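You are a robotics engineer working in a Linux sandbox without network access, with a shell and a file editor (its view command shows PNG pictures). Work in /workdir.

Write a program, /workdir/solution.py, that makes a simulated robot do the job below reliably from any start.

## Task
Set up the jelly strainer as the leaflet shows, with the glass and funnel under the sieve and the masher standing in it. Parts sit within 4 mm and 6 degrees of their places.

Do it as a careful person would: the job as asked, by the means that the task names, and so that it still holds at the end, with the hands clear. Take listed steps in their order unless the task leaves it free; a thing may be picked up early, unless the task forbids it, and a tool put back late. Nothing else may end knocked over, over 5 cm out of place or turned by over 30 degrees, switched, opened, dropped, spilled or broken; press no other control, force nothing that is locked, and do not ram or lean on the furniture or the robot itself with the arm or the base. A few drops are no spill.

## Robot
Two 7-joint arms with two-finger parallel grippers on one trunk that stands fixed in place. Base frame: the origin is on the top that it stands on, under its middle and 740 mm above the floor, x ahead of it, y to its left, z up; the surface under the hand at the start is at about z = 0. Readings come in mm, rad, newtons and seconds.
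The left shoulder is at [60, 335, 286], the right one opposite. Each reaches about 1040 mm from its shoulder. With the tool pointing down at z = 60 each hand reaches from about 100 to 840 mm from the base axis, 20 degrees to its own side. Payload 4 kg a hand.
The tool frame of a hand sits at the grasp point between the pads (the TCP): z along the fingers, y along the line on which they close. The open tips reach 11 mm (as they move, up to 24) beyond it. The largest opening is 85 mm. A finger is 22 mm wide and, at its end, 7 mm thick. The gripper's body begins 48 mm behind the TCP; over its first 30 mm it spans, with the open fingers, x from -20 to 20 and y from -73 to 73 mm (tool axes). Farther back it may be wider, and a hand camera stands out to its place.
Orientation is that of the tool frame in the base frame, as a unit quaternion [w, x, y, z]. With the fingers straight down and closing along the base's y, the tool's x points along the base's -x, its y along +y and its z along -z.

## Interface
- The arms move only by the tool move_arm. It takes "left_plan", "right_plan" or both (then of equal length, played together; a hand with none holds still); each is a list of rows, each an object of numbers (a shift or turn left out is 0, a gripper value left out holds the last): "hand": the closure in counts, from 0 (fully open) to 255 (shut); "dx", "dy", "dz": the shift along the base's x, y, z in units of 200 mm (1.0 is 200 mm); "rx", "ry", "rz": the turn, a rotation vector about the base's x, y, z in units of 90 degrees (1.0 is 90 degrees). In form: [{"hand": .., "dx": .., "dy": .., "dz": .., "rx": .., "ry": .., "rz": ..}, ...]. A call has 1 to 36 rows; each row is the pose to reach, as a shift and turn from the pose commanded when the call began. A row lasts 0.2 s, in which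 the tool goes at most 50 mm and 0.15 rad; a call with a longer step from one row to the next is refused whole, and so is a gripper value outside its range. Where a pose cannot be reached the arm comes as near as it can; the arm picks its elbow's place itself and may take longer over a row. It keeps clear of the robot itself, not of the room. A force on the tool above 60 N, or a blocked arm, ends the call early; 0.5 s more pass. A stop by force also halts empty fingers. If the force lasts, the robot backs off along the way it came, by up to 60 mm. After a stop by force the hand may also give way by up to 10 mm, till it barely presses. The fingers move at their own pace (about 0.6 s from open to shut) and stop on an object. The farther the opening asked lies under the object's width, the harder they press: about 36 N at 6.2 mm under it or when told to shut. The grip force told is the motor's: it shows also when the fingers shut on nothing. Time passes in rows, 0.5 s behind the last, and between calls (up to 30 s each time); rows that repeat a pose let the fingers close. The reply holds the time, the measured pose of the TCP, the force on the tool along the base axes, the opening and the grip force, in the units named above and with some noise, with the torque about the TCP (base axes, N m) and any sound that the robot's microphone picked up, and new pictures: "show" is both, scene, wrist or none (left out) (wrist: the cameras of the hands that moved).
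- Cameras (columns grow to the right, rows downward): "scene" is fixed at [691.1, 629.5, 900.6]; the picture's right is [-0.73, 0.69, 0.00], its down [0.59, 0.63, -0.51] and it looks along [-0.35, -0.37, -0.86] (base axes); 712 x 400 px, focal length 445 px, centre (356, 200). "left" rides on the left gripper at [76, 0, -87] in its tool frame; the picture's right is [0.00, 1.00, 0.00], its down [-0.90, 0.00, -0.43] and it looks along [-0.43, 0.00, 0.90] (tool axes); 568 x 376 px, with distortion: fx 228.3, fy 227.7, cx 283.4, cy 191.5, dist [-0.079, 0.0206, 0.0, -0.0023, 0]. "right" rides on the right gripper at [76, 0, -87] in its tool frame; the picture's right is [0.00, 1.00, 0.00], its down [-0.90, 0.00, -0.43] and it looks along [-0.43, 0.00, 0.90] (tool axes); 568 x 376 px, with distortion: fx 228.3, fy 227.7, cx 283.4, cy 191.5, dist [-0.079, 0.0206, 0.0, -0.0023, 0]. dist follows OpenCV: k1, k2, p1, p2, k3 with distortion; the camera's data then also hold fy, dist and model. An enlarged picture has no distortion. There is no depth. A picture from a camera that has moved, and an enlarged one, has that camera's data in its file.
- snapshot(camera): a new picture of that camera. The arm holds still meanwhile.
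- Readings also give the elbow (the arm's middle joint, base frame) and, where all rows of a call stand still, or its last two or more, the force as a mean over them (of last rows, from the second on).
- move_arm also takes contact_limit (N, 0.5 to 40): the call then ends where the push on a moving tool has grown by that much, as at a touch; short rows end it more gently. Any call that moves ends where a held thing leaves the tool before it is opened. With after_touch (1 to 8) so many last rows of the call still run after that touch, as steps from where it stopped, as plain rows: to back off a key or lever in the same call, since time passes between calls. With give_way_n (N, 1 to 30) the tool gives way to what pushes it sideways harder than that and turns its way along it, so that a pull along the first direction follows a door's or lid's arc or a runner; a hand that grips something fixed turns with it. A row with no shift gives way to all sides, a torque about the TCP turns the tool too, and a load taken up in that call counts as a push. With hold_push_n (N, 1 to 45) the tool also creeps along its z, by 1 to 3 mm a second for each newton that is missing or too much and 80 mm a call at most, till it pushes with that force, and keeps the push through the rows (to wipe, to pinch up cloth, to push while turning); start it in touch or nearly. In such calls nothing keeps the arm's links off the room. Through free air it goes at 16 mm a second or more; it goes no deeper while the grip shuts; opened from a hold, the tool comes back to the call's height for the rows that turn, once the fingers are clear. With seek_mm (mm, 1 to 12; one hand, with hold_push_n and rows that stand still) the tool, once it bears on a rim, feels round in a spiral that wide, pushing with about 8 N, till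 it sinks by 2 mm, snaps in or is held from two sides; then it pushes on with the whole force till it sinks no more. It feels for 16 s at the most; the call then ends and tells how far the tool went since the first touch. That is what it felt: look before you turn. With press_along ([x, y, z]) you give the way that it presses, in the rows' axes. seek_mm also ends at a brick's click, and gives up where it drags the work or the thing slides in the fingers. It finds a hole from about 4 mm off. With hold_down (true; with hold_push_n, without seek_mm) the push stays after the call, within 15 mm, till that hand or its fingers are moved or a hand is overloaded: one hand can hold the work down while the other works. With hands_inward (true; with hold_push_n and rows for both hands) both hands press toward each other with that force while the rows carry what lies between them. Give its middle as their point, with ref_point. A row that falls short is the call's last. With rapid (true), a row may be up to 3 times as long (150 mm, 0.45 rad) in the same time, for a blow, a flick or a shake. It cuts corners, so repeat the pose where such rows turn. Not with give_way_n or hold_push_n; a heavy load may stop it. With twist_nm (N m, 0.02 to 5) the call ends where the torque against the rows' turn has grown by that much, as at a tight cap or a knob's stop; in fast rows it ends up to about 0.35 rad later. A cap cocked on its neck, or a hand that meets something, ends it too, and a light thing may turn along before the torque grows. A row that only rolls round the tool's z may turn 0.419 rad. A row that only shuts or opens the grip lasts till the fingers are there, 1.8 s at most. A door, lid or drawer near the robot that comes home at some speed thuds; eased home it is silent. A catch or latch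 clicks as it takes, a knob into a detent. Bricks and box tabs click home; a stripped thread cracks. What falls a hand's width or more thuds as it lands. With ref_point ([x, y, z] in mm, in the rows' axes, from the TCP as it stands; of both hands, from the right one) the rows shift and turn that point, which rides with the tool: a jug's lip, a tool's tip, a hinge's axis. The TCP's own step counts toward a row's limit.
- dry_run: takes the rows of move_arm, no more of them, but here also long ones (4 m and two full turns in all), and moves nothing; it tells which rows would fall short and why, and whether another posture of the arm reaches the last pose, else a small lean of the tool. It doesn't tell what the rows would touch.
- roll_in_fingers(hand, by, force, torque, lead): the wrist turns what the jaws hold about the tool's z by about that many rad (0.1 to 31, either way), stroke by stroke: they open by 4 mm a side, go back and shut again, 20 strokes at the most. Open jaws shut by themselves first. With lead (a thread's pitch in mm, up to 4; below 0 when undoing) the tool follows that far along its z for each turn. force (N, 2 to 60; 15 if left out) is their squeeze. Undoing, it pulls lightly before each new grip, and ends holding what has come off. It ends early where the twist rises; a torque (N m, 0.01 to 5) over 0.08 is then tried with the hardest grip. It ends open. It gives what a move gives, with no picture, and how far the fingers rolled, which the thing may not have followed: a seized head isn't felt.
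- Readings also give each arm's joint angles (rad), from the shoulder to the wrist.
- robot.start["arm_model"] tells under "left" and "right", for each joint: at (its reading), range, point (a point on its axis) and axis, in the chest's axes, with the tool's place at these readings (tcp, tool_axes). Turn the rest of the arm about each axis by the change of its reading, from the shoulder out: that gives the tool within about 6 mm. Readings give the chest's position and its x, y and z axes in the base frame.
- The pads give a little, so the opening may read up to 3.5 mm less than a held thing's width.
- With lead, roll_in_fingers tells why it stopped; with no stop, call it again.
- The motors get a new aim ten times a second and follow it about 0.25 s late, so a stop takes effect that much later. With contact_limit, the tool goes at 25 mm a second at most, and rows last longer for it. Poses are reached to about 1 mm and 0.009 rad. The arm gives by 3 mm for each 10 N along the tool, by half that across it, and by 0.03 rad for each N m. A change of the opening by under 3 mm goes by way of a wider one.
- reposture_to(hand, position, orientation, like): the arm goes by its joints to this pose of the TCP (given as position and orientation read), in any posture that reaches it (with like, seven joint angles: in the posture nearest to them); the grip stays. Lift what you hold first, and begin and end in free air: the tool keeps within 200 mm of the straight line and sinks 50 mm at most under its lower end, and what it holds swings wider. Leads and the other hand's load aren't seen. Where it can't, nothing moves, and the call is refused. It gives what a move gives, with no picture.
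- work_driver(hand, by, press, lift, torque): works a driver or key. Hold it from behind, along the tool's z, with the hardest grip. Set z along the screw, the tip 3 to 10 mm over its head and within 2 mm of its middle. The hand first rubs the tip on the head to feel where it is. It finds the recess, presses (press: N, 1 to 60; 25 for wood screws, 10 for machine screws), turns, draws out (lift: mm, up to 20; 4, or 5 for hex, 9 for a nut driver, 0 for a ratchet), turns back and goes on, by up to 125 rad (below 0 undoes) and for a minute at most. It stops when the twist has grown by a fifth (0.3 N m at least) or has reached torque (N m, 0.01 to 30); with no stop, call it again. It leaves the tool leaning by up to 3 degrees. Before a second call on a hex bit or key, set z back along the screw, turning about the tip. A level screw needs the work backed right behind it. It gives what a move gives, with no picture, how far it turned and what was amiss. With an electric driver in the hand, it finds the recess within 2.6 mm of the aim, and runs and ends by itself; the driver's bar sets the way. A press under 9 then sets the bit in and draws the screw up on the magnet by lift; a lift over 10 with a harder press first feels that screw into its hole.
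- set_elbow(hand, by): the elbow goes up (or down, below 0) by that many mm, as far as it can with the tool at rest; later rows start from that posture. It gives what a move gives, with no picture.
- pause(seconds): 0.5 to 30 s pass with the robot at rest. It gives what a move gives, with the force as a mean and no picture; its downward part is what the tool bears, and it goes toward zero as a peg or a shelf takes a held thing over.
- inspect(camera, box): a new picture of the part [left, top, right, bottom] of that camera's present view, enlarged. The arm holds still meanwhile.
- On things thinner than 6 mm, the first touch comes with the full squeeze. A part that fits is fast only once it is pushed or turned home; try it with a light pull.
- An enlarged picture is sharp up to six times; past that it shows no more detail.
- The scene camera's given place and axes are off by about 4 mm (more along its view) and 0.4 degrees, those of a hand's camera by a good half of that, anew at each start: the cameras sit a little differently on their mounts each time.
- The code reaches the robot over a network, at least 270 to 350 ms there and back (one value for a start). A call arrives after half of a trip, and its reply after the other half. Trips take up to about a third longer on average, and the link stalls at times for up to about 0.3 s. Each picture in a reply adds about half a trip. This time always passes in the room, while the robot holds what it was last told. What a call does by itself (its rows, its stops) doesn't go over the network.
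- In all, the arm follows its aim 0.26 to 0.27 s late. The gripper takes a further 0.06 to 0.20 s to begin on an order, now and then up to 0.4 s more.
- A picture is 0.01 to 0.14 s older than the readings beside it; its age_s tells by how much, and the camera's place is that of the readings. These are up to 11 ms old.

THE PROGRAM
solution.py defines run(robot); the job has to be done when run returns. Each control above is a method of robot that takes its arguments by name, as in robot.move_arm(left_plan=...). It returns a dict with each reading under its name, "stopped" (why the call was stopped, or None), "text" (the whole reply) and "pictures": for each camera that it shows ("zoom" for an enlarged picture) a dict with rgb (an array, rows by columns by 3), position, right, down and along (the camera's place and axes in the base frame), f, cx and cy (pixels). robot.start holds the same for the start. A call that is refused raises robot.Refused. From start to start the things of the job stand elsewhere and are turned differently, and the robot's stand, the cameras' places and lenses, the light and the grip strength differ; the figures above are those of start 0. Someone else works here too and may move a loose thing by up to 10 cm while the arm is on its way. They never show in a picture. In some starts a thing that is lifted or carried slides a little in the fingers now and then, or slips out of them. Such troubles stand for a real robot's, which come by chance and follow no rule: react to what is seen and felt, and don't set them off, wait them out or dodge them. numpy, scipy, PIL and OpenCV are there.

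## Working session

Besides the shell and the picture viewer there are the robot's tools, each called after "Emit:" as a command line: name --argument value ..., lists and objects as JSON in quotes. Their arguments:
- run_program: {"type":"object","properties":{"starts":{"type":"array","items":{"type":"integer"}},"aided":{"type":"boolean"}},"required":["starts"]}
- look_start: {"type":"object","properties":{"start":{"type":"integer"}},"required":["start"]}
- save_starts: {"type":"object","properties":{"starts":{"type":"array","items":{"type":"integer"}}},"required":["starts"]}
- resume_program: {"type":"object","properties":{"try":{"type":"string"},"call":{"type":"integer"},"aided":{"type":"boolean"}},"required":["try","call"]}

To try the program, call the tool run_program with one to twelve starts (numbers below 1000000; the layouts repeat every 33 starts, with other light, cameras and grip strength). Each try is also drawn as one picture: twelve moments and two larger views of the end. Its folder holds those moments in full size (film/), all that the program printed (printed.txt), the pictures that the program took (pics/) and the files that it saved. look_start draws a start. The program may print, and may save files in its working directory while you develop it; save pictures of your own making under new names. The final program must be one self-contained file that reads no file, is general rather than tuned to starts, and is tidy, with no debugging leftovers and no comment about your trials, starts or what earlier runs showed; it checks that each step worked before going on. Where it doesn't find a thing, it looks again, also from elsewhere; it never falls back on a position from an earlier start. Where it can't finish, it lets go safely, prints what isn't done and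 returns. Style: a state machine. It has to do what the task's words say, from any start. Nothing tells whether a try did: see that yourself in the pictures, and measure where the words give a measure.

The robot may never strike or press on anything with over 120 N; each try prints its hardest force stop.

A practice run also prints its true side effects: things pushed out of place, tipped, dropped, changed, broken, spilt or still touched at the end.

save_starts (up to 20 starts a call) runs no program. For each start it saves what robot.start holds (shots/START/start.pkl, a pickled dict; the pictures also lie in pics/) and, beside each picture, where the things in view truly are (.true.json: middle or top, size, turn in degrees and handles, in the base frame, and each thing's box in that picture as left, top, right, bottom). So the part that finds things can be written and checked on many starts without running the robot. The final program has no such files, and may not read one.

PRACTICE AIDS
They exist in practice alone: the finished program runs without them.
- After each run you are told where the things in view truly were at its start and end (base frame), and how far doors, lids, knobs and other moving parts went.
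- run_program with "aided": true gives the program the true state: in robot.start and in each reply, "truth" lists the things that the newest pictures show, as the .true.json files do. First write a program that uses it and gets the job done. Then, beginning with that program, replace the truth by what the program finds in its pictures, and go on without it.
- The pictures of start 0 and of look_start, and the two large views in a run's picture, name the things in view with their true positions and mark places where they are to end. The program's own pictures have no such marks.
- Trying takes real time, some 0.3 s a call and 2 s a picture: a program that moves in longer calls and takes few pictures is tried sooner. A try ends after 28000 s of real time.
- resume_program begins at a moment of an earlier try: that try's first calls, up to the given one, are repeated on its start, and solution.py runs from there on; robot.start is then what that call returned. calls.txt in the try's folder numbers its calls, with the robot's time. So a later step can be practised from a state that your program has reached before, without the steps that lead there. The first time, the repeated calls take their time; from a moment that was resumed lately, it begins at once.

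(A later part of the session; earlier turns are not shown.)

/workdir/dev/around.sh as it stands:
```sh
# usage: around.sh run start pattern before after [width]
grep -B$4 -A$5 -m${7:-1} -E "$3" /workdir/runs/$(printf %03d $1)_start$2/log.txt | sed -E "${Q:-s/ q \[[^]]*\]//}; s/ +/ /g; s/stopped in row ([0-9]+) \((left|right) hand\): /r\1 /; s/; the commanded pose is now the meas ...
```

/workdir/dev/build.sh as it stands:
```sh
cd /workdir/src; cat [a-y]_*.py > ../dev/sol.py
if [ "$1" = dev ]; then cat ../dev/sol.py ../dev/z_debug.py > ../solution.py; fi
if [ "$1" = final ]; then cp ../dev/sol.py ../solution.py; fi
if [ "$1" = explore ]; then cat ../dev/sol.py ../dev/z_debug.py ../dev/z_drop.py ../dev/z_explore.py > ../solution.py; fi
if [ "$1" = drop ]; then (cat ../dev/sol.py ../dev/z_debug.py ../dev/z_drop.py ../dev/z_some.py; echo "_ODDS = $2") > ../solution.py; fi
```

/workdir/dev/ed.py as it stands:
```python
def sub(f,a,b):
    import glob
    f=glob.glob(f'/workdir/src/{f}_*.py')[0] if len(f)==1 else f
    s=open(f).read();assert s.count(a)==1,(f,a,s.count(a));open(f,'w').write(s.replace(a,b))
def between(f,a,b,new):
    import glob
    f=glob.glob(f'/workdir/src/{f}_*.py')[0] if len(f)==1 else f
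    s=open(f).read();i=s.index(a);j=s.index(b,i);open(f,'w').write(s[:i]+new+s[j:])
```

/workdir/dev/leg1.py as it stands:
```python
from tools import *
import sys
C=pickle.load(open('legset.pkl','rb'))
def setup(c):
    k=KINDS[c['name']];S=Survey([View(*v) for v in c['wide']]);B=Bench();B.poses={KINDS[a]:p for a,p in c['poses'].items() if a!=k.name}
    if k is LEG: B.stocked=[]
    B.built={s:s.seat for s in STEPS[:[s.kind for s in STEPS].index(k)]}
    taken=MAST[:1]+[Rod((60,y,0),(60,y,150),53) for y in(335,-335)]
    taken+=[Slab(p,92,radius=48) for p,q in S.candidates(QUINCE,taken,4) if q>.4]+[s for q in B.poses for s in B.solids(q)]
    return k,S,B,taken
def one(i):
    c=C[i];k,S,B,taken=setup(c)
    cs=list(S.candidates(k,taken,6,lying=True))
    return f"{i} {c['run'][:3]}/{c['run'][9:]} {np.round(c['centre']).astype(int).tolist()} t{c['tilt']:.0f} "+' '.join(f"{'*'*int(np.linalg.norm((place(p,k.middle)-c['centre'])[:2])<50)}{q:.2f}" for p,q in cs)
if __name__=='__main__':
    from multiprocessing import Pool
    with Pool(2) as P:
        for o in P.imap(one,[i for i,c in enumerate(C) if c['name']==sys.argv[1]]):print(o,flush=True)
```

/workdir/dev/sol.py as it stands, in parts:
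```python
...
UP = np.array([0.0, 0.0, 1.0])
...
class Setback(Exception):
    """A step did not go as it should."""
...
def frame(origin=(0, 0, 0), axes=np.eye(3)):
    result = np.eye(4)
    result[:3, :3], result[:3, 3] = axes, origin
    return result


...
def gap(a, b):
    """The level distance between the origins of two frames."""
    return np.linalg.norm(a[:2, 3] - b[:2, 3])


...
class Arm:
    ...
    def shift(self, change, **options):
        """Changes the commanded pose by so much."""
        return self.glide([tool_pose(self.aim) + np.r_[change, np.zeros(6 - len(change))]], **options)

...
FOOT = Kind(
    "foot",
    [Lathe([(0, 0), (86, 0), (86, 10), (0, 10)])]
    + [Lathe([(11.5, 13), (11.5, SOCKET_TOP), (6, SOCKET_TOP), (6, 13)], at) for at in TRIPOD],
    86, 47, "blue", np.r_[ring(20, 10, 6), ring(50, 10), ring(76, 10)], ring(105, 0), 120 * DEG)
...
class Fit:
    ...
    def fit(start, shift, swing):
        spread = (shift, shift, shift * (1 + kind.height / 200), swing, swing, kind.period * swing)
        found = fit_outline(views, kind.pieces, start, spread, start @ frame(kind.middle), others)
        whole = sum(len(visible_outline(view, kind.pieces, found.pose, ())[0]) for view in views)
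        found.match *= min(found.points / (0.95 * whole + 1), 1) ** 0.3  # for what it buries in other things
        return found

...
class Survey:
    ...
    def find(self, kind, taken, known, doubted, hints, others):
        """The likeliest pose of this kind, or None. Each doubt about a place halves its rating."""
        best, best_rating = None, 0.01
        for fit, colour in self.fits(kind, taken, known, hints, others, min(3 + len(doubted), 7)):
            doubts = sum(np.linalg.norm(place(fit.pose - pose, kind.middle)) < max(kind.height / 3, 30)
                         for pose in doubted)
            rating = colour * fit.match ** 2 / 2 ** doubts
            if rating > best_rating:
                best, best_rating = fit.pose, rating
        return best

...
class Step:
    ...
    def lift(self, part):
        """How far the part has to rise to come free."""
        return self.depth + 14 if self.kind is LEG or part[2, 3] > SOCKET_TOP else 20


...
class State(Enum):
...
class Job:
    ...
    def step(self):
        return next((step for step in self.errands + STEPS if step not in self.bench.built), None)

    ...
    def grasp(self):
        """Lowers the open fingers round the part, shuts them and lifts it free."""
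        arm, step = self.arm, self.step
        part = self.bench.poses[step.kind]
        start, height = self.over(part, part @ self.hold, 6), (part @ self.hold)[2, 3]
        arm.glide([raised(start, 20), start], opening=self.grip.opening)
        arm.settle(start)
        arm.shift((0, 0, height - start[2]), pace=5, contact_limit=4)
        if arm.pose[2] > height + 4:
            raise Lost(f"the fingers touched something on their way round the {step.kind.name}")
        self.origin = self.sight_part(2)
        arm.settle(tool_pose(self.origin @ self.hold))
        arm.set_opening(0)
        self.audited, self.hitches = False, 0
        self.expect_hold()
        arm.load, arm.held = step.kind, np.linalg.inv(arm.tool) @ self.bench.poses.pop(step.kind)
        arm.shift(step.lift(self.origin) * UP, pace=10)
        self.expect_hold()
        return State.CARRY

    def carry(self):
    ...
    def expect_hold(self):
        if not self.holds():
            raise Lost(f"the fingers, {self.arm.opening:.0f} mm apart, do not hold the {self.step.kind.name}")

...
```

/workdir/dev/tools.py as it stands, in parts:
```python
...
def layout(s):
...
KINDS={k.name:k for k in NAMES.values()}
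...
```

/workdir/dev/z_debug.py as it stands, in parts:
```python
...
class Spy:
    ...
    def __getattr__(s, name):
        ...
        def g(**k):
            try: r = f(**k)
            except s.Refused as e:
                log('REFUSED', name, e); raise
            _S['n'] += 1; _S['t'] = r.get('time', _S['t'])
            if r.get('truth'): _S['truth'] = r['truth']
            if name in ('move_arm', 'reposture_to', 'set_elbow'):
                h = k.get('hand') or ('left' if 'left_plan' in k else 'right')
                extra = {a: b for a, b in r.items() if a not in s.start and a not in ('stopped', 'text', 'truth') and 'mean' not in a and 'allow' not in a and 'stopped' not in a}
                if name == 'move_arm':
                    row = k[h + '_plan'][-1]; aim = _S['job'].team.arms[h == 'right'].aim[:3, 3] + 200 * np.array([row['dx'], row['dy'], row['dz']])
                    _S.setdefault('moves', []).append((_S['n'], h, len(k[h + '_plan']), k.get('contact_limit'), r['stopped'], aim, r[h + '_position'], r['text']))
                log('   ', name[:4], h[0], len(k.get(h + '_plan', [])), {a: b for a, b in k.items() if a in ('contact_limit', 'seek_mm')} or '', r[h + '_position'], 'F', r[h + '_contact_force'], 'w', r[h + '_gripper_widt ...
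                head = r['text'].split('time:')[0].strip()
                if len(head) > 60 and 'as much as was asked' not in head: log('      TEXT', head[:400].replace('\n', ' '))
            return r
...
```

```bash
cd /workdir/dev; python story.py 51; sh around.sh 51 280 'left the tool' 3 14 210; grep -E 'wide|SETBACK|over 60|60 N|force on the tool (is|went|rose)' ../runs/051_start280/log.txt | cut -c1-260
```

```text
== 051_start280
<67 APP: funnel is not where it was> AUD26 m.59 l0/0 e1 d1; EXA27 m.74 l0/0 e1 @357,56,-0; APP28 m.70 l0/0 e1 d1; GRA29 m.69 l0/0 e1 d0; INS30 m.78 l0/0 e0 d1; CHE32 m.81 l0/0 e1 d2; 
<127 CAR: row 7 (left hand): held thing left tool> AUD37 m.84 l0/0 e1 d1; AUD38 m.85 l0/0 e2 d3; EXA39 m.42 l88 e? @641,805,-3; <156 EXA: leg is not where it was> EXA40 m.44 l89 e? @643,805,-3; <177 EXA: leg is not where it was> EXA41 m.67 l4/4 e1 @385,254,8; APP42 m.74 l4/4 e1 d0; GRA43 m.80 l4/4 e1 d0; INS44 m.87 l0/0 e1 d1; CHE46 m.90 l0/0 e2 d1; 
[125 292] move l 2 [385.7 253.7 168.7] F [0.6 -0.3 -0.1] w 12.2 40.8 
[126 294] move l 6 [387.3 252.0 210.4] F [-0.2 0.2 2.2] w 7.9 40.8 r6 the force on the tool passed its limit at 60 N (the readings are from after the stop) {'stops so far': '1 the hardest at 60 N'}
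[126 294] CARRY leg 
[127 296] move l 9 [336.0 149.1 292.2] F [0.5 0.6 0.4] w 0.0 32.8 r7 the held thing left the tool {'stops so far': '1 the hardest at 60 N'}
[127 296] SETBACK r7 the held thing left the tool
[127 296] RECOVER leg 
[128 298] move l 2 [336.7 149.9 292.3] F [0.4 0.4 -0.2] w 36.1 0.0 {'stops so far': '1 the hardest at 60 N'}
[129 299] move l 2 [336.7 149.9 292.3] F [-0.1 -0.2 0.6] w 36.1 0.0 {'stops so far': '1 the hardest at 60 N'}
[130 301] move l 2 [336.7 149.9 292.2] F [0.2 -0.3 -0.2] w 85.3 0.1 {'stops so far': '1 the hardest at 60 N'}
[130 301] SURVEY leg 
[131 305] move l 16 [450.5 282.6 400.2] F [0.3 0.4 -0.4] w 85.3 0.0 {'stops so far': '1 the hardest at 60 N'}
[133 308] move l 7 [287.0 130.1 380.5] F [-0.7 -0.6 -1.1] w 85.3 0.2 {'stops so far': '1 the hardest at 60 N'}
[135 311] move l 6 [289.1 332.1 402.3] F [0.4 -0.1 0.3] w 85.3 0.1 {'stops so far': '1 the hardest at 60 N'}
[136 313] set_ l 0 [288.9 331.2 402.4] F [-0.3 0.0 0.1] w 85.3 0.1 {'stops so far': '1 the hardest at 60 N'}
[138 315] move r 5 [448.6 -280.8 397.5] F [-0.5 -0.2 -1.2] w 85.4 0.1 {'stops so far': '1 the hardest at 60 N'}
[140 318] move r 6 [290.6 -128.8 378.4] F [0.0 -0.9 -0.6] w 85.4 0.1 {'stops so far': '1 the hardest at 60 N'}
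[142 321] move r 6 [289.9 -326.8 398.5] F [-0.5 0.7 -0.1] w 85.4 0.0 {'stops so far': '1 the hardest at 60 N'}
[143 321] stock {'foot': (211 93 -3) 'hoop': (149 -154 3) 'leg block': (383 302 94) 'sieve': (315 -267 0) 'masher': (427 -66 0) 'leaflet': (607 211 -93) 'leg': (785 800 60)} 13 840.0 inf
[67 154] SETBACK the funnel is not where it was
[82 178]   wide fun[376,126,26]l67:0.19 fun[358,57,24]l0:0.67 fun[667,-30,24]l60:0.30 fun[358,57,24]l1:0.67 fun[191,-137,28]l64:0.35 fun[113,-201,35]l65:0.35 fun[810,450,31]l61:0.62
[126 294]     move l 6  [387.3, 252.0, 210.4] F [-0.2, 0.2, 2.2] w 7.9 40.8 q [ 0.86  0.22  0.76  2.01 -0.19  0.98 -1.64] stopped in row 6 (left hand): the force on the tool passed its limit at 60 N (the readings are from after the stop); the commanded pose is
[127 296]     move l 9  [336.0, 149.1, 292.2] F [0.5, 0.6, 0.4] w 0.0 32.8 q [ 1.11  0.07  0.59  1.84 -0.04  1.24 -2.16] stopped in row 7 (left hand): the held thing left the tool; the commanded pose is now the measured one {'stops so far': '1, the hardest at 
[127 296] SETBACK stopped in row 7 (left hand): the held thing left the tool; the commanded pose is now the measured one
[128 298]     move l 2  [336.7, 149.9, 292.3] F [0.4, 0.4, -0.2] w 36.1 0.0 q [ 1.11  0.07  0.59  1.84 -0.05  1.24 -2.16]  {'stops so far': '1, the hardest at 60 N'}
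[129 299]     move l 2  [336.7, 149.9, 292.3] F [-0.1, -0.2, 0.6] w 36.1 0.0 q [ 1.11  0.07  0.59  1.84 -0.05  1.24 -2.16]  {'stops so far': '1, the hardest at 60 N'}
[130 301]     move l 2  [336.7, 149.9, 292.2] F [0.2, -0.3, -0.2] w 85.3 0.1 q [ 1.11  0.07  0.59  1.84 -0.05  1.24 -2.16]  {'stops so far': '1, the hardest at 60 N'}
[131 305]     move l 16  [450.5, 282.6, 400.2] F [0.3, 0.4, -0.4] w 85.3 0.0 q [ 1.04 -0.19  0.7   1.78  0.29  1.1  -0.41]  {'stops so far': '1, the hardest at 60 N'}
[133 308]     move l 7  [287.0, 130.1, 380.5] F [-0.7, -0.6, -1.1] w 85.3 0.2 q [ 1.16 -0.04  0.42  1.66  0.02  1.52 -0.75]  {'stops so far': '1, the hardest at 60 N'}
[135 311]     move l 6  [289.1, 332.1, 402.3] F [0.4, -0.1, 0.3] w 85.3 0.1 q [ 1.07 -0.35  0.71  1.75  0.22  1.66 -0.38]  {'stops so far': '1, the hardest at 60 N'}
[136 313]     set_ l 0  [288.9, 331.2, 402.4] F [-0.3, 0.0, 0.1] w 85.3 0.1 q [ 0.88 -0.29  0.6   1.75  0.17  1.64 -0.29]  {'stops so far': '1, the hardest at 60 N'}
[138 315]     move r 5  [448.6, -280.8, 397.5] F [-0.5, -0.2, -1.2] w 85.4 0.1 q [ 0.24 -0.12  0.05  1.77  0.1   1.07 -0.22]  {'stops so far': '1, the hardest at 60 N'}
[140 318]     move r 6  [290.6, -128.8, 378.4] F [0.0, -0.9, -0.6] w 85.4 0.1 q [ 0.44 -0.01 -0.27  1.64 -0.01  1.51 -0.71]  {'stops so far': '1, the hardest at 60 N'}
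[142 321]     move r 6  [289.9, -326.8, 398.5] F [-0.5, 0.7, -0.1] w 85.4 0.0 q [ 0.19 -0.21  0.14  1.74  0.03  1.6  -0.06]  {'stops so far': '1, the hardest at 60 N'}
[143 321]   wide leg[293,92,98]l177:0.37 leg[391,258,105]l4:0.57 leg[102,-200,15]l92:0.43 leg[795,818,95]l12:0.89 leg[152,-93,14]l94:0.47
[144 349]     set_ l 0  [288.7, 331.3, 402.3] F [0.4, 0.3, 0.5] w 85.3 0.1 q [ 0.88 -0.29  0.6   1.75  0.17  1.64 -0.29]  {'stops so far': '1, the hardest at 60 N'}
[145 351]     move l 6  [250.6, 462.8, 400.7] F [-0.9, 0.4, 0.6] w 85.3 0.1 q [ 0.63 -0.38  0.79  1.75  0.26  1.67 -0.47]  {'stops so far': '1, the hardest at 60 N'}
[146 355]     set_ l 0  [250.7, 462.6, 400.6] F [0.0, -0.7, 0.7] w 85.3 0.1 q [-0.63 -0.19 -0.01  1.73 -0.01  1.61  0.01]  {'stops so far': '1, the hardest at 60 N'}
[147 362]     move r 32  [147.6, -26.0, 241.8] F [-0.3, -0.2, -0.1] w 85.4 0.1 q [ 1.04 -0.08 -0.53  2.26  0.45  0.72  1.95]  {'stops so far': '1, the hardest at 60 N'}
[150 372]     move r 32  [289.4, -331.8, 399.0] F [0.3, -0.7, -0.5] w 85.4 0.0 q [ 0.21 -0.21  0.16  1.74  0.03  1.61 -0.05]  {'stops so far': '1, the hardest at 60 N'}
[151 376]     move l 14  [709.1, 767.5, 232.9] F [0.3, -0.1, -0.6] w 85.3 0.0 q [-0.4   0.87  0.19  0.92  0.22  0.84 -0.67]  {'stops so far': '1, the hardest at 60 N'}
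[154 380]     move l 7  [732.4, 743.2, 233.8] F [0.1, 0.6, 0.2] w 85.3 0.0 q [-0.74  0.86 -0.33  0.98  0.16  0.73  0.17]  {'stops so far': '1, the hardest at 60 N'}
[156 381] SETBACK the leg is not where it was
[157 387]     move l 2  [732.0, 743.7, 233.7] F [0.4, -0.3, -0.3] w 85.3 0.1 q [-0.75  0.86 -0.33  0.98  0.16  0.73  0.17]  {'stops so far': '1, the hardest at 60 N'}
[158 389]     move l 4  [731.9, 743.6, 281.9] F [0.5, 0.3, 0.3] w 85.3 0.1 q [-0.74  0.84 -0.33  0.88  0.14  0.85  0.17]  {'stops so far': '1, the hardest at 60 N'}
[159 390]     move l 2  [731.9, 743.7, 282.0] F [0.0, 0.5, 0.6] w 85.3 0.0 q [-0.74  0.84 -0.33  0.88  0.14  0.85  0.17]  {'stops so far': '1, the hardest at 60 N'}
[160 392]     move r 5  [448.1, -339.6, 398.6] F [0.3, -0.4, 0.1] w 85.4 0.0 q [ 0.19 -0.14  0.19  1.78  0.02  1.06  0.01]  {'stops so far': '1, the hardest at 60 N'}
[162 395]     move r 7  [346.5, -129.7, 380.0] F [-0.6, 0.1, -1.0] w 85.4 0.0 q [ 0.45  0.09 -0.18  1.53  0.02  1.52 -0.63]  {'stops so far': '1, the hardest at 60 N'}
[164 398]     move r 6  [288.2, -331.8, 400.7] F [0.1, -1.0, -0.2] w 85.4 0.0 q [ 0.23 -0.22  0.18  1.74  0.04  1.61 -0.06]  {'stops so far': '1, the hardest at 60 N'}
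[166 402]     move l 13  [450.1, 338.0, 400.7] F [-0.5, 0.1, 0.4] w 85.3 0.1 q [-0.7  -0.14 -0.55  1.76 -0.15  1.07  0.18]  {'stops so far': '1, the hardest at 60 N'}
[168 405]     move l 7  [349.0, 129.5, 380.4] F [0.4, -0.3, -1.1] w 85.3 0.0 q [-0.26  0.2  -1.06  1.5   0.17  1.54 -0.8 ]  {'stops so far': '1, the hardest at 60 N'}
[170 408]     move l 6  [290.1, 330.6, 400.9] F [-0.4, -0.7, 0.2] w 85.3 0.1 q [-0.76 -0.23 -0.53  1.72 -0.12  1.62  0.23]  {'stops so far': '1, the hardest at 60 N'}
[171 408]   wide leg[790,817,89]l7:0.89 leg[289,88,124]l168:0.36 leg[391,259,106]l4:0.60 leg[100,-204,10]l92:0.45 leg[144,-107,1]l87:0.46 leg[32,-33,50]l44:0.44 leg[-101,598,4]l104:0.44
[172 442]     move l 15  [702.2, 771.4, 230.0] F [-0.3, 0.0, -0.6] w 85.3 0.2 q [-0.51  0.87 -0.07  0.94  0.49  0.87 -0.81]  {'stops so far': '1, the hardest at 60 N'}
[175 446]     move l 7  [727.0, 743.3, 227.6] F [0.4, -0.6, 0.4] w 85.3 0.0 q [-0.84  0.89 -0.53  1.02  0.39  0.72  0.04]  {'stops so far': '1, the hardest at 60 N'}
[177 448] SETBACK the leg is not where it was
[178 453]     move l 2  [726.4, 743.5, 227.1] F [-0.4, 0.0, 0.0] w 85.3 0.0 q [-0.84  0.89 -0.53  1.02  0.39  0.72  0.04]  {'stops so far': '1, the hardest at 60 N'}
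[179 455]     move l 4  [727.5, 743.3, 280.7] F [-0.2, -0.2, -0.6] w 85.3 0.0 q [-0.82  0.86 -0.55  0.9   0.37  0.86  0.07]  {'stops so far': '1, the hardest at 60 N'}
[180 456]     move l 2  [727.5, 743.7, 280.3] F [-0.4, -0.4, 0.7] w 85.3 0.0 q [-0.82  0.86 -0.55  0.9   0.37  0.86  0.07]  {'stops so far': '1, the hardest at 60 N'}
[181 458]     move r 6  [450.5, -219.7, 399.8] F [-0.6, 0.3, -0.8] w 85.4 0.0 q [ 0.32 -0.07 -0.07  1.72  0.17  1.1  -0.43]  {'stops so far': '1, the hardest at 60 N'}
[183 461]     move r 7  [228.1, -128.4, 380.1] F [-0.2, -0.3, -0.6] w 85.4 0.0 q [ 0.48 -0.12 -0.33  1.73 -0.04  1.53 -0.81]  {'stops so far': '1, the hardest at 60 N'}
[185 464]     move r 6  [286.8, -332.6, 400.8] F [-0.2, -0.3, 0.6] w 85.4 0.1 q [ 0.29 -0.22  0.23  1.74  0.05  1.62 -0.07]  {'stops so far': '1, the hardest at 60 N'}
[187 469]     move l 15  [450.3, 221.6, 399.9] F [0.3, 0.4, -0.7] w 85.3 0.1 q [-0.59 -0.09 -0.87  1.71  0.06  1.08 -0.31]  {'stops so far': '1, the hardest at 60 N'}
[189 472]     move l 7  [231.1, 131.8, 380.8] F [0.5, -0.5, -0.2] w 85.3 0.1 q [-0.47 -0.25 -0.98  1.71 -0.21  1.57 -0.5 ]  {'stops so far': '1, the hardest at 60 N'}
[190 473]     set_ l 0  [230.9, 131.7, 380.7] F [0.2, -0.2, -0.2] w 85.3 0.0 q [-0.41 -0.23 -0.96  1.71 -0.19  1.56 -0.53]  {'stops so far': '1, the hardest at 60 N'}
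[192 475]     set_ l 0  [231.0, 131.7, 380.8] F [-0.6, 0.6, 0.7] w 85.3 0.1 q [-0.41 -0.23 -0.96  1.71 -0.19  1.56 -0.53]  {'stops so far': '1, the hardest at 60 N'}
[193 477]     move l 6  [291.0, 334.0, 402.5] F [0.2, 0.0, -0.3] w 85.3 0.1 q [-0.45 -0.2  -0.31  1.71 -0.07  1.62  0.14]  {'stops so far': '1, the hardest at 60 N'}
[194 477]   wide leg[806,834,91]l45:0.75 leg[285,99,110]l165:0.35 leg[391,257,87]l177:0.58 leg[85,-134,15]l81:0.40 leg[-161,638,83]l56:0.50 leg[797,810,95]l6:0.84 leg[594,9,0]l75:0.42 leg[17,-376,5]l93:0.31
[195 510]     move l 12  [441.3, 272.8, 251.6] F [-0.3, 0.3, -1.2] w 85.3 0.0 q [-0.31  0.27 -0.48  1.78  0.05  1.1   1.21]  {'stops so far': '1, the hardest at 60 N'}
[198 518]     move l 24  [439.5, 261.7, 250.4] F [1.5, 0.6, 0.6] w 85.3 0.1 q [ 0.26  0.26  0.03  1.74  0.07  1.17 -2.  ]  {'stops so far': '1, the hardest at 60 N'}
[201 527]     move l 5  [396.6, 257.4, 256.5] F [0.1, 0.1, 0.5] w 85.3 0.1 q [ 0.25  0.19  0.09  1.82 -0.05  1.2  -2.31]  {'stops so far': '1, the hardest at 60 N'}
[204 530]     move l 2  [396.6, 258.8, 233.3] F [0.1, -0.5, 0.5] w 36.2 0.1 q [ 0.25  0.21  0.09  1.87 -0.06  1.12 -2.3 ]  {'stops so far': '1, the hardest at 60 N'}
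[205 532]     move l 2 {'contact_limit': 6} [395.8, 256.4, 234.2] F [0.4, 0.5, -0.2] w 36.2 0.1 q [ 0.26  0.21  0.09  1.87 -0.05  1.12 -2.31]  {'stops so far': '1, the hardest at 60 N'}
[206 533]     move l 2 {'contact_limit': 6} [395.0, 257.3, 233.0] F [0.5, -0.3, -0.6] w 36.2 0.1 q [ 0.25  0.22  0.09  1.87 -0.06  1.13 -2.3 ]  {'stops so far': '1, the hardest at 60 N'}
[207 534]     move l 2 {'contact_limit': 6} [395.8, 256.6, 233.2] F [-0.9, 1.0, 0.1] w 36.2 0.1 q [ 0.25  0.22  0.09  1.87 -0.06  1.13 -2.3 ]  {'stops so far': '1, the hardest at 60 N'}
[208 538]     move l 15 {'contact_limit': 4} [397.2, 257.0, 166.7] F [0.4, -0.5, 0.7] w 36.2 0.0 q [ 0.24  0.32  0.09  1.99 -0.08  0.91 -2.28]  {'stops so far': '1, the hardest at 60 N'}
[210 540]     move l 2 {'contact_limit': 6} [395.2, 257.0, 166.6] F [0.6, 0.5, 0.4] w 36.2 0.1 q [ 0.24  0.31  0.09  1.99 -0.08  0.9  -2.28]  {'stops so far': '1, the hardest at 60 N'}
[211 541]     move l 2  [395.3, 257.1, 166.6] F [-0.6, 0.3, 1.0] w 12.0 41.1 q [ 0.25  0.31  0.09  2.   -0.08  0.9  -2.28]  {'stops so far': '1, the hardest at 60 N'}
[212 544]     move l 6  [395.9, 258.1, 215.5] F [0.8, 0.1, -1.0] w 12.0 40.1 q [ 0.25  0.24  0.1   1.91 -0.07  1.06 -2.29]  {'stops so far': '1, the hardest at 60 N'}
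[213 546]     move l 9  [283.3, 89.7, 233.4] F [-0.1, -0.9, -0.9] w 12.0 40.6 q [ 0.64  0.14 -0.2   1.96  0.03  1.03 -2.49]  {'stops so far': '1, the hardest at 60 N'}
[217 551]     move l 7 {'contact_limit': 5} [281.6, 90.1, 209.7] F [-0.8, 0.3, -0.8] w 12.0 41.0 q [ 0.64  0.17 -0.2   2.02  0.04  0.95 -2.51]  {'stops so far': '1, the hardest at 60 N'}
[218 553]     move l 2 {'contact_limit': 6} [281.9, 88.3, 209.3] F [0.5, 0.1, -0.8] w 12.0 40.8 q [ 0.65  0.18 -0.2   2.01  0.05  0.95 -2.52]  {'stops so far': '1, the hardest at 60 N'}
[219 556]     move l 11 {'contact_limit': 10} [281.2, 88.3, 171.6] F [-0.8, 0.7, 4.8] w 12.0 41.2 q [ 0.67  0.24 -0.19  2.08  0.07  0.82 -2.55]  {'stops so far': '1, the hardest at 60 N'}
[220 558]     move l 2  [281.2, 88.3, 171.6] F [0.0, -0.3, 0.1] w 36.4 0.1 q [ 0.67  0.24 -0.19  2.08  0.07  0.82 -2.55]  {'stops so far': '1, the hardest at 60 N'}
[221 560]     move l 6  [281.1, 88.2, 252.5] F [0.4, -0.2, -0.4] w 36.4 0.1 q [ 0.65  0.12 -0.2   1.92  0.03  1.1  -2.51]  {'stops so far': '1, the hardest at 60 N'}
[222 562]     move l 2  [281.2, 88.1, 252.2] F [0.3, -0.3, 0.2] w 85.0 0.0 q [ 0.65  0.12 -0.2   1.92  0.03  1.1  -2.51]  {'stops so far': '1, the hardest at 60 N'}
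[224 566]     move l 7  [385.0, 303.3, 257.1] F [-0.3, -0.4, -0.3] w 85.0 0.1 q [ 0.19  0.1   0.13  1.93 -0.02  1.12 -1.7 ]  {'stops so far': '1, the hardest at 60 N'}
[227 570]     move l 2  [382.7, 303.8, 235.1] F [-0.5, 1.0, -0.1] w 35.6 0.1 q [ 0.19  0.12  0.13  1.98 -0.02  1.04 -1.69]  {'stops so far': '1, the hardest at 60 N'}
[228 571]     move l 2 {'contact_limit': 6} [382.6, 303.8, 232.8] F [0.4, -0.2, -0.2] w 35.6 0.0 q [ 0.19  0.12  0.13  1.98 -0.02  1.03 -1.69]  {'stops so far': '1, the hardest at 60 N'}
[229 573]     move l 2 {'contact_limit': 6} [382.6, 303.7, 234.1] F [-0.6, -0.6, -0.5] w 35.6 0.0 q [ 0.19  0.12  0.13  1.98 -0.02  1.04 -1.69]  {'stops so far': '1, the hardest at 60 N'}
[230 576]     move l 15 {'contact_limit': 4} [383.5, 303.9, 168.2] F [0.9, -0.1, -0.5] w 35.6 0.0 q [ 0.18  0.23  0.13  2.1  -0.04  0.81 -1.67]  {'stops so far': '1, the hardest at 60 N'}
[232 578]     move l 2 {'contact_limit': 6} [382.2, 303.9, 168.0] F [0.9, 0.5, 0.8] w 35.6 0.0 q [ 0.19  0.23  0.13  2.1  -0.04  0.81 -1.69]  {'stops so far': '1, the hardest at 60 N'}
[233 580]     move l 2  [382.1, 303.8, 167.1] F [-0.1, -0.4, -0.1] w 11.9 41.3 q [ 0.19  0.23  0.13  2.11 -0.04  0.81 -1.69]  {'stops so far': '1, the hardest at 60 N'}
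[234 582]     move l 6  [381.0, 304.3, 215.6] F [0.4, 0.0, -0.6] w 11.9 40.7 q [ 0.2   0.15  0.14  2.02 -0.02  0.98 -1.71]  {'stops so far': '1, the hardest at 60 N'}
[235 585]     move l 10  [177.0, 157.9, 231.9] F [-0.4, -0.8, 0.0] w 11.9 40.9 q [ 0.4  -0.15 -0.48  2.24 -0.08  1.04 -2.5 ]  {'stops so far': '1, the hardest at 60 N'}
[239 590]     move l 7 {'contact_limit': 5} [180.7, 156.3, 209.7] F [0.2, 0.7, -0.5] w 11.9 40.8 q [ 0.4  -0.1  -0.5   2.29 -0.05  0.95 -2.53]  {'stops so far': '1, the hardest at 60 N'}
[240 591]     move l 2 {'contact_limit': 6} [180.5, 154.9, 209.4] F [-0.7, 0.4, -0.4] w 11.9 40.4 q [ 0.4  -0.09 -0.51  2.28 -0.05  0.95 -2.53]  {'stops so far': '1, the hardest at 60 N'}
[241 594]     move l 11 {'contact_limit': 10} [180.7, 154.9, 172.3] F [-0.1, 0.7, 3.3] w 11.9 40.3 q [ 0.42  0.   -0.54  2.37  0.01  0.78 -2.62]  {'stops so far': '1, the hardest at 60 N'}
[242 596]     move l 2  [181.4, 155.5, 170.2] F [-0.8, -0.4, -0.1] w 36.3 0.1 q [ 0.42  0.01 -0.54  2.37  0.01  0.77 -2.62]  {'stops so far': '1, the hardest at 60 N'}
[243 598]     move l 6  [180.1, 154.0, 254.4] F [0.2, 0.1, 0.5] w 36.3 0.0 q [ 0.39 -0.17 -0.48  2.17 -0.08  1.13 -2.48]  {'stops so far': '1, the hardest at 60 N'}
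[244 600]     move l 2  [180.2, 154.1, 254.2] F [-0.3, 0.3, -0.3] w 84.9 0.0 q [ 0.39 -0.17 -0.48  2.17 -0.08  1.13 -2.48]  {'stops so far': '1, the hardest at 60 N'}
[246 606]     move l 11  [380.3, 352.8, 257.6] F [-1.0, 0.0, 0.4] w 84.9 0.1 q [ 0.17  0.09  0.27  1.94 -0.03  1.12 -0.23]  {'stops so far': '1, the hardest at 60 N'}
[249 609]     move l 2  [379.2, 354.6, 233.9] F [1.1, 0.5, -0.6] w 36.2 0.1 q [ 0.16  0.12  0.27  1.99 -0.04  1.04 -0.2 ]  {'stops so far': '1, the hardest at 60 N'}
[250 611]     move l 2 {'contact_limit': 6} [379.3, 353.3, 233.7] F [0.1, -0.6, -0.1] w 36.2 0.0 q [ 0.16  0.12  0.27  1.99 -0.04  1.04 -0.21]  {'stops so far': '1, the hardest at 60 N'}
[251 612]     move l 2 {'contact_limit': 6} [379.9, 351.0, 234.8] F [-0.6, -0.6, 0.1] w 36.2 0.0 q [ 0.17  0.11  0.27  1.99 -0.03  1.04 -0.22]  {'stops so far': '1, the hardest at 60 N'}
[252 613]     move l 2 {'contact_limit': 6} [380.5, 353.3, 234.7] F [0.1, 0.0, -0.4] w 36.2 0.1 q [ 0.16  0.12  0.27  1.99 -0.04  1.04 -0.21]  {'stops so far': '1, the hardest at 60 N'}
[253 617]     move l 15 {'contact_limit': 4} [378.2, 352.0, 167.7] F [0.3, 0.0, 0.0] w 36.2 0.1 q [ 0.14  0.22  0.26  2.12 -0.08  0.81 -0.17]  {'stops so far': '1, the hardest at 60 N'}
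[255 619]     move l 2 {'contact_limit': 6} [380.1, 353.5, 169.0] F [0.1, -1.4, 0.2] w 36.2 0.0 q [ 0.14  0.22  0.26  2.12 -0.08  0.81 -0.17]  {'stops so far': '1, the hardest at 60 N'}
[256 620]     move l 2 {'contact_limit': 6} [380.6, 352.5, 168.2] F [-0.1, 0.4, -0.4] w 36.2 0.1 q [ 0.13  0.23  0.26  2.11 -0.09  0.82 -0.16]  {'stops so far': '1, the hardest at 60 N'}
[257 621]     move l 2 {'contact_limit': 6} [379.8, 353.4, 168.1] F [-0.7, -0.2, -0.2] w 36.2 0.0 q [ 0.13  0.23  0.26  2.11 -0.09  0.81 -0.16]  {'stops so far': '1, the hardest at 60 N'}
[258 623]     move l 2  [379.8, 353.4, 168.2] F [1.4, -0.2, 0.3] w 11.9 40.4 q [ 0.13  0.23  0.26  2.11 -0.09  0.81 -0.15]  {'stops so far': '1, the hardest at 60 N'}
[259 625]     move l 6  [380.0, 353.4, 214.9] F [-0.2, -0.3, -0.7] w 11.9 40.9 q [ 0.14  0.15  0.26  2.03 -0.05  0.98 -0.19]  {'stops so far': '1, the hardest at 60 N'}
[260 629]     move l 15  [174.4, 35.9, 237.3] F [-0.3, 0.1, -0.3] w 11.9 40.9 q [ 0.71  0.13 -0.54  1.98  0.07  1.04 -1.6 ]  {'stops so far': '1, the hardest at 60 N'}
[264 634]     move l 7 {'contact_limit': 5} [173.7, 35.1, 209.9] F [0.2, -0.1, -0.5] w 11.9 41.4 q [ 0.73  0.18 -0.53  2.04  0.1   0.95 -1.64]  {'stops so far': '1, the hardest at 60 N'}
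[265 635]     move l 2 {'contact_limit': 6} [173.9, 34.6, 211.3] F [-0.2, 1.1, -0.5] w 11.9 41.2 q [ 0.74  0.18 -0.53  2.03  0.11  0.96 -1.65]  {'stops so far': '1, the hardest at 60 N'}
[266 637]     move l 2 {'contact_limit': 6} [172.4, 33.5, 209.4] F [0.1, 0.3, 0.0] w 11.9 40.2 q [ 0.73  0.18 -0.53  2.04  0.1   0.95 -1.65]  {'stops so far': '1, the hardest at 60 N'}
[267 638]     move l 2 {'contact_limit': 6} [172.5, 33.6, 209.6] F [-0.3, -0.2, -0.8] w 11.9 41.0 q [ 0.73  0.18 -0.53  2.03  0.1   0.95 -1.65]  {'stops so far': '1, the hardest at 60 N'}
[268 641]     move l 11 {'contact_limit': 10} [173.1, 34.2, 173.0] F [-0.4, 0.4, 2.6] w 11.9 40.7 q [ 0.77  0.25 -0.51  2.1   0.16  0.83 -1.71]  {'stops so far': '1, the hardest at 60 N'}
[269 643]     move l 2  [172.9, 34.0, 172.0] F [0.5, -0.9, -0.6] w 36.5 0.0 q [ 0.77  0.26 -0.51  2.1   0.17  0.83 -1.71]  {'stops so far': '1, the hardest at 60 N'}
[270 645]     move l 6  [172.0, 35.5, 254.1] F [0.6, 0.3, -0.1] w 36.5 0.0 q [ 0.72  0.11 -0.53  1.94  0.06  1.11 -1.6 ]  {'stops so far': '1, the hardest at 60 N'}
[271 646]     move l 2  [172.0, 35.4, 253.7] F [0.2, -0.3, -0.2] w 85.2 0.1 q [ 0.72  0.11 -0.53  1.94  0.06  1.11 -1.6 ]  {'stops so far': '1, the hardest at 60 N'}
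[273 652]     move r 6  [247.5, -461.7, 399.9] F [-0.2, -1.0, 0.0] w 85.4 0.1 q [ 0.05 -0.25  0.47  1.75  0.11  1.62 -0.2 ]  {'stops so far': '1, the hardest at 60 N'}
[274 654]     move l 10  [179.2, -194.9, 70.6] F [0.6, -0.8, 0.1] w 85.2 0.1 q [ 1.12  0.83 -0.4   1.47  0.36  0.92 -2.19]  {'stops so far': '1, the hardest at 60 N'}
[277 658]     move l 2  [176.2, -194.6, 47.4] F [-0.4, -0.5, 0.1] w 27.5 0.2 q [ 1.14  0.86 -0.37  1.5   0.38  0.85 -2.21]  {'stops so far': '1, the hardest at 60 N'}
[278 660]     move l 2 {'contact_limit': 6} [174.9, -198.5, 45.3] F [0.0, 0.3, 0.2] w 27.5 0.0 q [ 1.14  0.87 -0.37  1.48  0.37  0.87 -2.21]  {'stops so far': '1, the hardest at 60 N'}
[279 661]     move l 2 {'contact_limit': 6} [176.6, -198.6, 45.5] F [0.4, 1.3, 0.7] w 27.5 0.0 q [ 1.14  0.87 -0.37  1.47  0.37  0.87 -2.21]  {'stops so far': '1, the hardest at 60 N'}
[280 662]     move l 2 {'contact_limit': 6} [175.6, -198.3, 45.7] F [-0.3, -0.2, 0.3] w 27.5 0.2 q [ 1.15  0.87 -0.37  1.49  0.38  0.85 -2.21]  {'stops so far': '1, the hardest at 60 N'}
[281 664]     move l 5 {'contact_limit': 4} [175.3, -197.2, 25.1] F [-0.2, -0.1, -1.4] w 27.5 0.0 q [ 1.15  0.9  -0.35  1.5   0.39  0.81 -2.22]  {'stops so far': '1, the hardest at 60 N'}
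[283 666]     move l 2 {'contact_limit': 6} [174.4, -198.2, 27.6] F [0.3, -0.3, 0.4] w 27.5 0.0 q [ 1.16  0.9  -0.35  1.5   0.38  0.81 -2.22]  {'stops so far': '1, the hardest at 60 N'}
[284 667]     move l 2 {'contact_limit': 6} [174.5, -198.2, 26.3] F [0.4, 0.6, 0.8] w 27.5 0.0 q [ 1.15  0.9  -0.36  1.49  0.38  0.82 -2.21]  {'stops so far': '1, the hardest at 60 N'}
[285 669]     move l 2  [174.5, -198.1, 26.3] F [-0.3, -0.6, 0.2] w 6.8 40.5 q [ 1.15  0.9  -0.36  1.49  0.38  0.82 -2.22]  {'stops so far': '1, the hardest at 60 N'}
[286 670]     move l 4  [176.0, -198.3, 48.2] F [-0.1, 0.1, -2.3] w 6.8 40.9 q [ 1.15  0.87 -0.36  1.48  0.36  0.87 -2.2 ]  {'stops so far': '1, the hardest at 60 N'}
[287 672]     move r 6  [140.0, -547.5, 397.9] F [-0.7, 0.7, -0.1] w 85.4 0.1 q [-0.17 -0.33  0.71  1.76  0.2   1.64 -0.36]  {'stops so far': '1, the hardest at 60 N'}
[288 674]     set_ r 0  [140.4, -547.3, 398.0] F [-0.2, -0.3, -0.1] w 85.4 0.0 q [-0.29 -0.29  0.64  1.75  0.17  1.62 -0.3 ]  {'stops so far': '1, the hardest at 60 N'}
[289 678]     move l 12  [232.9, 48.0, 265.3] F [1.1, -0.1, -1.8] w 6.8 40.9 q [ 0.58  0.13 -0.48  1.87  0.06  1.15 -1.57]  {'stops so far': '1, the hardest at 60 N'}
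[293 683]     move l 6 {'contact_limit': 5} [234.7, 46.2, 240.2] F [0.5, -0.3, -1.6] w 6.8 41.0 q [ 0.6   0.17 -0.48  1.93  0.09  1.07 -1.57]  {'stops so far': '1, the hardest at 60 N'}
[294 684]     move l 2 {'contact_limit': 6} [234.2, 45.8, 239.5] F [0.7, 0.6, -1.8] w 6.8 40.8 q [ 0.6   0.17 -0.49  1.93  0.09  1.07 -1.58]  {'stops so far': '1, the hardest at 60 N'}
[295 686]     move l 2 {'contact_limit': 6} [233.6, 45.3, 239.4] F [0.4, -0.2, -2.0] w 6.8 41.2 q [ 0.61  0.18 -0.49  1.92  0.1   1.08 -1.59]  {'stops so far': '1, the hardest at 60 N'}
[296 688]     move l 8 {'contact_limit': 10} [233.8, 43.8, 217.2] F [-1.2, -0.3, 3.1] w 6.8 40.9 q [ 0.62  0.21 -0.48  1.96  0.12  1.   -1.61]  {'stops so far': '1, the hardest at 60 N'}
[297 690]     move l 2  [233.9, 43.7, 217.3] F [-0.5, 0.5, 0.6] w 28.3 0.0 q [ 0.62  0.21 -0.48  1.96  0.12  1.   -1.61]  {'stops so far': '1, the hardest at 60 N'}
[298 692]     move l 3  [232.0, 43.4, 251.4] F [-0.4, 1.2, 1.4] w 28.3 0.1 q [ 0.61  0.16 -0.49  1.89  0.1   1.11 -1.59]  {'stops so far': '1, the hardest at 60 N'}
[299 694]     move l 2  [231.9, 43.3, 251.0] F [-0.1, 0.7, -0.3] w 85.4 0.1 q [ 0.61  0.17 -0.49  1.89  0.1   1.11 -1.59]  {'stops so far': '1, the hardest at 60 N'}
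[301 701]     move l 11  [250.8, 464.7, 401.1] F [0.3, -0.1, -0.5] w 85.4 0.1 q [ 0.13 -0.26  0.54  1.74  0.13  1.62 -0.21]  {'stops so far': '1, the hardest at 60 N'}
[302 703]     set_ l 0  [250.9, 464.7, 400.9] F [0.4, 0.0, 0.0] w 85.4 0.0 q [-0.47 -0.2   0.11  1.73  0.02  1.61 -0.03]  {'stops so far': '1, the hardest at 60 N'}
[303 704]     set_ r 0  [140.4, -547.3, 397.9] F [0.0, 0.6, 0.1] w 85.4 0.0 q [-0.29 -0.29  0.64  1.75  0.17  1.62 -0.3 ]  {'stops so far': '1, the hardest at 60 N'}
[304 708]     move r 14  [336.7, -310.1, 137.5] F [1.1, -0.2, -0.5] w 85.4 0.1 q [ 0.25  0.21  0.21  2.29 -0.07  0.65  0.53]  {'stops so far': '1, the hardest at 60 N'}
[307 712]     move r 2  [337.3, -310.8, 113.1] F [0.5, -0.4, 0.2] w 21.4 0.1 q [ 0.23  0.27  0.19  2.32 -0.1   0.55  0.56]  {'stops so far': '1, the hardest at 60 N'}
[308 713]     move r 2 {'contact_limit': 6} [340.2, -307.0, 113.2] F [-0.4, -0.3, 0.6] w 21.4 0.2 q [ 0.24  0.28  0.19  2.31 -0.1   0.56  0.55]  {'stops so far': '1, the hardest at 60 N'}
[309 714]     move r 2 {'contact_limit': 6} [339.4, -307.2, 115.5] F [0.3, 0.2, 0.1] w 21.4 0.0 q [ 0.24  0.27  0.19  2.31 -0.09  0.57  0.55]  {'stops so far': '1, the hardest at 60 N'}
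[310 715]     move r 2 {'contact_limit': 6} [339.5, -307.2, 114.2] F [-1.0, 0.3, -0.4] w 21.4 0.0 q [ 0.23  0.27  0.19  2.32 -0.1   0.55  0.56]  {'stops so far': '1, the hardest at 60 N'}
[311 717]     move r 5 {'contact_limit': 4} [338.7, -307.3, 98.5] F [0.1, -0.8, -0.4] w 21.4 0.0 q [ 0.21  0.32  0.17  2.34 -0.12  0.49  0.58]  {'stops so far': '1, the hardest at 60 N'}
[313 719]     move r 2  [338.9, -307.2, 98.9] F [-0.7, 0.0, 1.2] w 5.6 38.9 q [ 0.21  0.31  0.17  2.34 -0.13  0.49  0.59]  {'stops so far': '1, the hardest at 60 N'}
[314 721]     move r 4  [338.6, -307.4, 118.3] F [0.1, 0.0, -0.5] w 5.2 39.3 q [ 0.23  0.26  0.19  2.32 -0.09  0.57  0.56]  {'stops so far': '1, the hardest at 60 N'}
[315 725]     move r 14  [230.5, 53.5, 336.7] F [0.3, 0.3, -1.7] w 5.2 39.5 q [ 0.91  0.28 -0.32  1.45  0.09  1.42 -0.71]  {'stops so far': '1, the hardest at 60 N'}
[319 731]     move r 6 {'contact_limit': 5} [233.8, 51.3, 311.9] F [-0.8, -0.1, -1.4] w 5.2 39.4 q [ 0.88  0.27 -0.32  1.55  0.06  1.31 -0.68]  {'stops so far': '1, the hardest at 60 N'}
[320 732]     move r 2 {'contact_limit': 6} [233.5, 52.9, 314.1] F [0.7, 0.3, -1.4] w 5.2 38.9 q [ 0.88  0.27 -0.32  1.54  0.06  1.31 -0.68]  {'stops so far': '1, the hardest at 60 N'}
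[321 733]     move r 2 {'contact_limit': 6} [233.6, 52.8, 313.5] F [0.0, -0.2, -1.2] w 5.2 39.4 q [ 0.88  0.27 -0.32  1.54  0.06  1.31 -0.68]  {'stops so far': '1, the hardest at 60 N'}
[322 738]     move r 21 {'contact_limit': 10} [233.8, 52.9, 236.7] F [0.2, 0.6, 4.8] w 5.2 38.7 q [ 0.89  0.33 -0.31  1.71  0.09  1.08 -0.7 ]  {'stops so far': '1, the hardest at 60 N'}
[323 740]     move r 2  [233.6, 52.7, 236.6] F [-0.6, -0.2, -0.5] w 22.3 0.1 q [ 0.89  0.33 -0.31  1.71  0.09  1.08 -0.7 ]  {'stops so far': '1, the hardest at 60 N'}
[324 742]     move r 3  [235.4, 52.1, 265.4] F [1.0, 0.0, 0.1] w 22.3 0.1 q [ 0.88  0.3  -0.32  1.65  0.07  1.17 -0.69]  {'stops so far': '1, the hardest at 60 N'}
[325 743]     move r 2  [235.4, 52.2, 264.9] F [0.1, -0.1, 0.0] w 85.2 0.0 q [ 0.88  0.3  -0.32  1.65  0.07  1.17 -0.69]  {'stops so far': '1, the hardest at 60 N'}
[327 749]     move r 9  [428.5, -69.3, 168.9] F [0.0, -0.5, -0.2] w 85.2 0.1 q [ 0.45  0.5  -0.23  1.69  0.13  0.98  0.06]  {'stops so far': '1, the hardest at 60 N'}
[330 752]     move r 2  [426.4, -67.4, 145.7] F [-0.4, 0.0, 0.5] w 55.3 0.1 q [ 0.47  0.53 -0.22  1.72  0.14  0.91  0.04]  {'stops so far': '1, the hardest at 60 N'}
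[331 753]     move r 2 {'contact_limit': 6} [428.9, -66.7, 147.8] F [-0.6, 0.0, 0.0] w 55.3 0.1 q [ 0.46  0.53 -0.22  1.72  0.14  0.9   0.04]  {'stops so far': '1, the hardest at 60 N'}
[332 754]     move r 2 {'contact_limit': 6} [428.9, -66.8, 148.8] F [-0.2, 0.8, -0.2] w 55.3 0.0 q [ 0.46  0.53 -0.22  1.72  0.14  0.91  0.04]  {'stops so far': '1, the hardest at 60 N'}
[333 756]     move r 2 {'contact_limit': 6} [428.1, -66.1, 148.6] F [-0.7, 0.1, -0.6] w 55.3 0.1 q [ 0.47  0.52 -0.22  1.72  0.14  0.9   0.03]  {'stops so far': '1, the hardest at 60 N'}
[334 758]     move r 9 {'contact_limit': 4} [428.1, -67.5, 108.1] F [0.0, 0.5, -0.5] w 55.3 0.1 q [ 0.48  0.59 -0.2   1.77  0.17  0.79  0.02]  {'stops so far': '1, the hardest at 60 N'}
[336 760]     move r 2 {'contact_limit': 6} [427.6, -65.9, 108.3] F [0.0, -0.7, 0.2] w 55.3 0.0 q [ 0.48  0.59 -0.21  1.76  0.16  0.81  0.02]  {'stops so far': '1, the hardest at 60 N'}
[337 762]     move r 2  [427.6, -65.6, 108.3] F [-0.2, -0.5, -0.4] w 30.0 40.8 q [ 0.48  0.59 -0.21  1.76  0.16  0.81  0.02]  {'stops so far': '1, the hardest at 60 N'}
[338 763]     move r 4  [427.7, -65.6, 129.2] F [-0.7, 0.4, -1.2] w 30.0 40.4 q [ 0.47  0.56 -0.22  1.74  0.15  0.86  0.03]  {'stops so far': '1, the hardest at 60 N'}
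[339 767]     move r 12  [207.5, 91.6, 356.4] F [0.4, -0.3, 0.5] w 30.0 40.6 q [ 0.97  0.35 -0.39  1.29  0.13  1.52 -0.56]  {'stops so far': '1, the hardest at 60 N'}
[343 772]     move r 7 {'contact_limit': 5} [211.2, 91.2, 330.8] F [0.4, 0.0, -1.6] w 30.0 41.1 q [ 0.95  0.36 -0.38  1.37  0.12  1.44 -0.55]  {'stops so far': '1, the hardest at 60 N'}
[344 773]     move r 2 {'contact_limit': 6} [211.3, 93.0, 333.2] F [0.3, -0.4, -0.9] w 30.0 40.9 q [ 0.96  0.36 -0.38  1.35  0.13  1.45 -0.56]  {'stops so far': '1, the hardest at 60 N'}
[345 779]     move r 23 {'contact_limit': 10} [211.0, 92.2, 249.9] F [-0.2, 0.2, 0.2] w 30.0 40.9 q [ 0.96  0.41 -0.37  1.56  0.15  1.2  -0.58]  {'stops so far': '1, the hardest at 60 N'}
[346 780]     move r 2  [210.8, 92.5, 249.0] F [0.1, -0.3, 0.1] w 55.3 0.0 q [ 0.96  0.41 -0.37  1.56  0.15  1.2  -0.58]  {'stops so far': '1, the hardest at 60 N'}
[347 782]     move r 4  [211.2, 92.7, 303.9] F [-0.5, 0.4, -0.5] w 55.3 0.2 q [ 0.96  0.38 -0.38  1.43  0.13  1.36 -0.56]  {'stops so far': '1, the hardest at 60 N'}
[348 784]     move r 2  [211.3, 92.9, 303.6] F [0.0, 0.7, 0.5] w 85.4 0.1 q [ 0.96  0.38 -0.38  1.43  0.13  1.36 -0.56]  {'stops so far': '1, the hardest at 60 N'}
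[350 790]     move r 24  [111.8, 2.6, 311.4] F [1.1, 0.2, -0.2] w 85.4 0.1 q [ 0.92  0.06 -0.92  1.91  0.51  1.21  1.46]  {'stops so far': '1, the hardest at 60 N'}
[353 799]     move r 30  [290.0, -331.9, 398.2] F [-0.3, 0.3, -0.3] w 85.4 0.1 q [-0.04 -0.2  -0.01  1.74 -0.01  1.6   0.02]  {'stops so far': '1, the hardest at 60 N'}
```

```bash
cd /workdir/dev; python - <<'E'
from ed import *
sub('i','''        arm.shift(step.lift(self.origin) * UP, pace=10)
        self.expect_hold()
        return State.CARRY
''','''        trouble = arm.shift(step.lift(self.origin) * UP, pace=10)
        self.expect_hold()
        if trouble:
            raise Setback(trouble)
        return State.CARRY
''')
sub('f','''        """The likeliest pose of this kind, or None. Each doubt about a place halves its rating."""
''','''        """The likeliest pose of this kind, or None.

        Each doubt about a place halves its rating, and so does each 300 mm from the nearest hint.
        """
''')
sub('f','''            rating = colour * fit.match ** 2 / 2 ** doubts
''','''            astray = min((gap(fit.pose, hint) for hint in hints or []), default=0)
            rating = colour * fit.match ** 2 / 2 ** (doubts + astray / 300)
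''')
sub('z_debug.py',"and 'stopped' not in a}","and 'stop' not in a}")
E
sh build.sh; awk 'length>120' sol.py; cat > leg10.py <<'E'
from leg1 import *
import re
# how far fallen parts lay from the foot and from where they stood
D={}
for c in C:
    if c['centre'][2]<0: continue
    L=layout(int(c['run'][9:]));k=KINDS[c['name']]
    D.setdefault(c['name'],[]).append(round(min(gap(frame(c['centre']),p) for p in L[FOOT]+L.get(k,[]))))
for k in D: print(k,np.median(D[k]),sorted(D[k])[-6:])
E
python leg10.py; export OMP_NUM_THREADS=1; time python mock.py 5 0 7 16 22 | tail -5 | cut -c1-200
```

```text
glass 175.0 [301, 347, 367, 375, 417, 418]
funnel 103.5 [136, 137, 160, 189, 192, 264]
leg 140.0 [215, 234, 235, 238, 391, 433]
sieve 117.5 [158, 160, 166, 182, 192, 265]
masher 92.0 [158, 240, 242, 256, 258, 292]
hoop 114.0 [82, 146]
0/5 r l l l l r r r t361 e9 cpu17 sl0.12 
7/5 r r l l l l l r t367 e11 cpu21 sl0.07 
16/5 r r l l l l r r t347 e6 cpu19 sl0.08 
22/5 r l l l l12 r r l t350 e8 cpu17 sl0.08 
real	0m38.283s
user	1m8.122s
sys	0m5.275s
```

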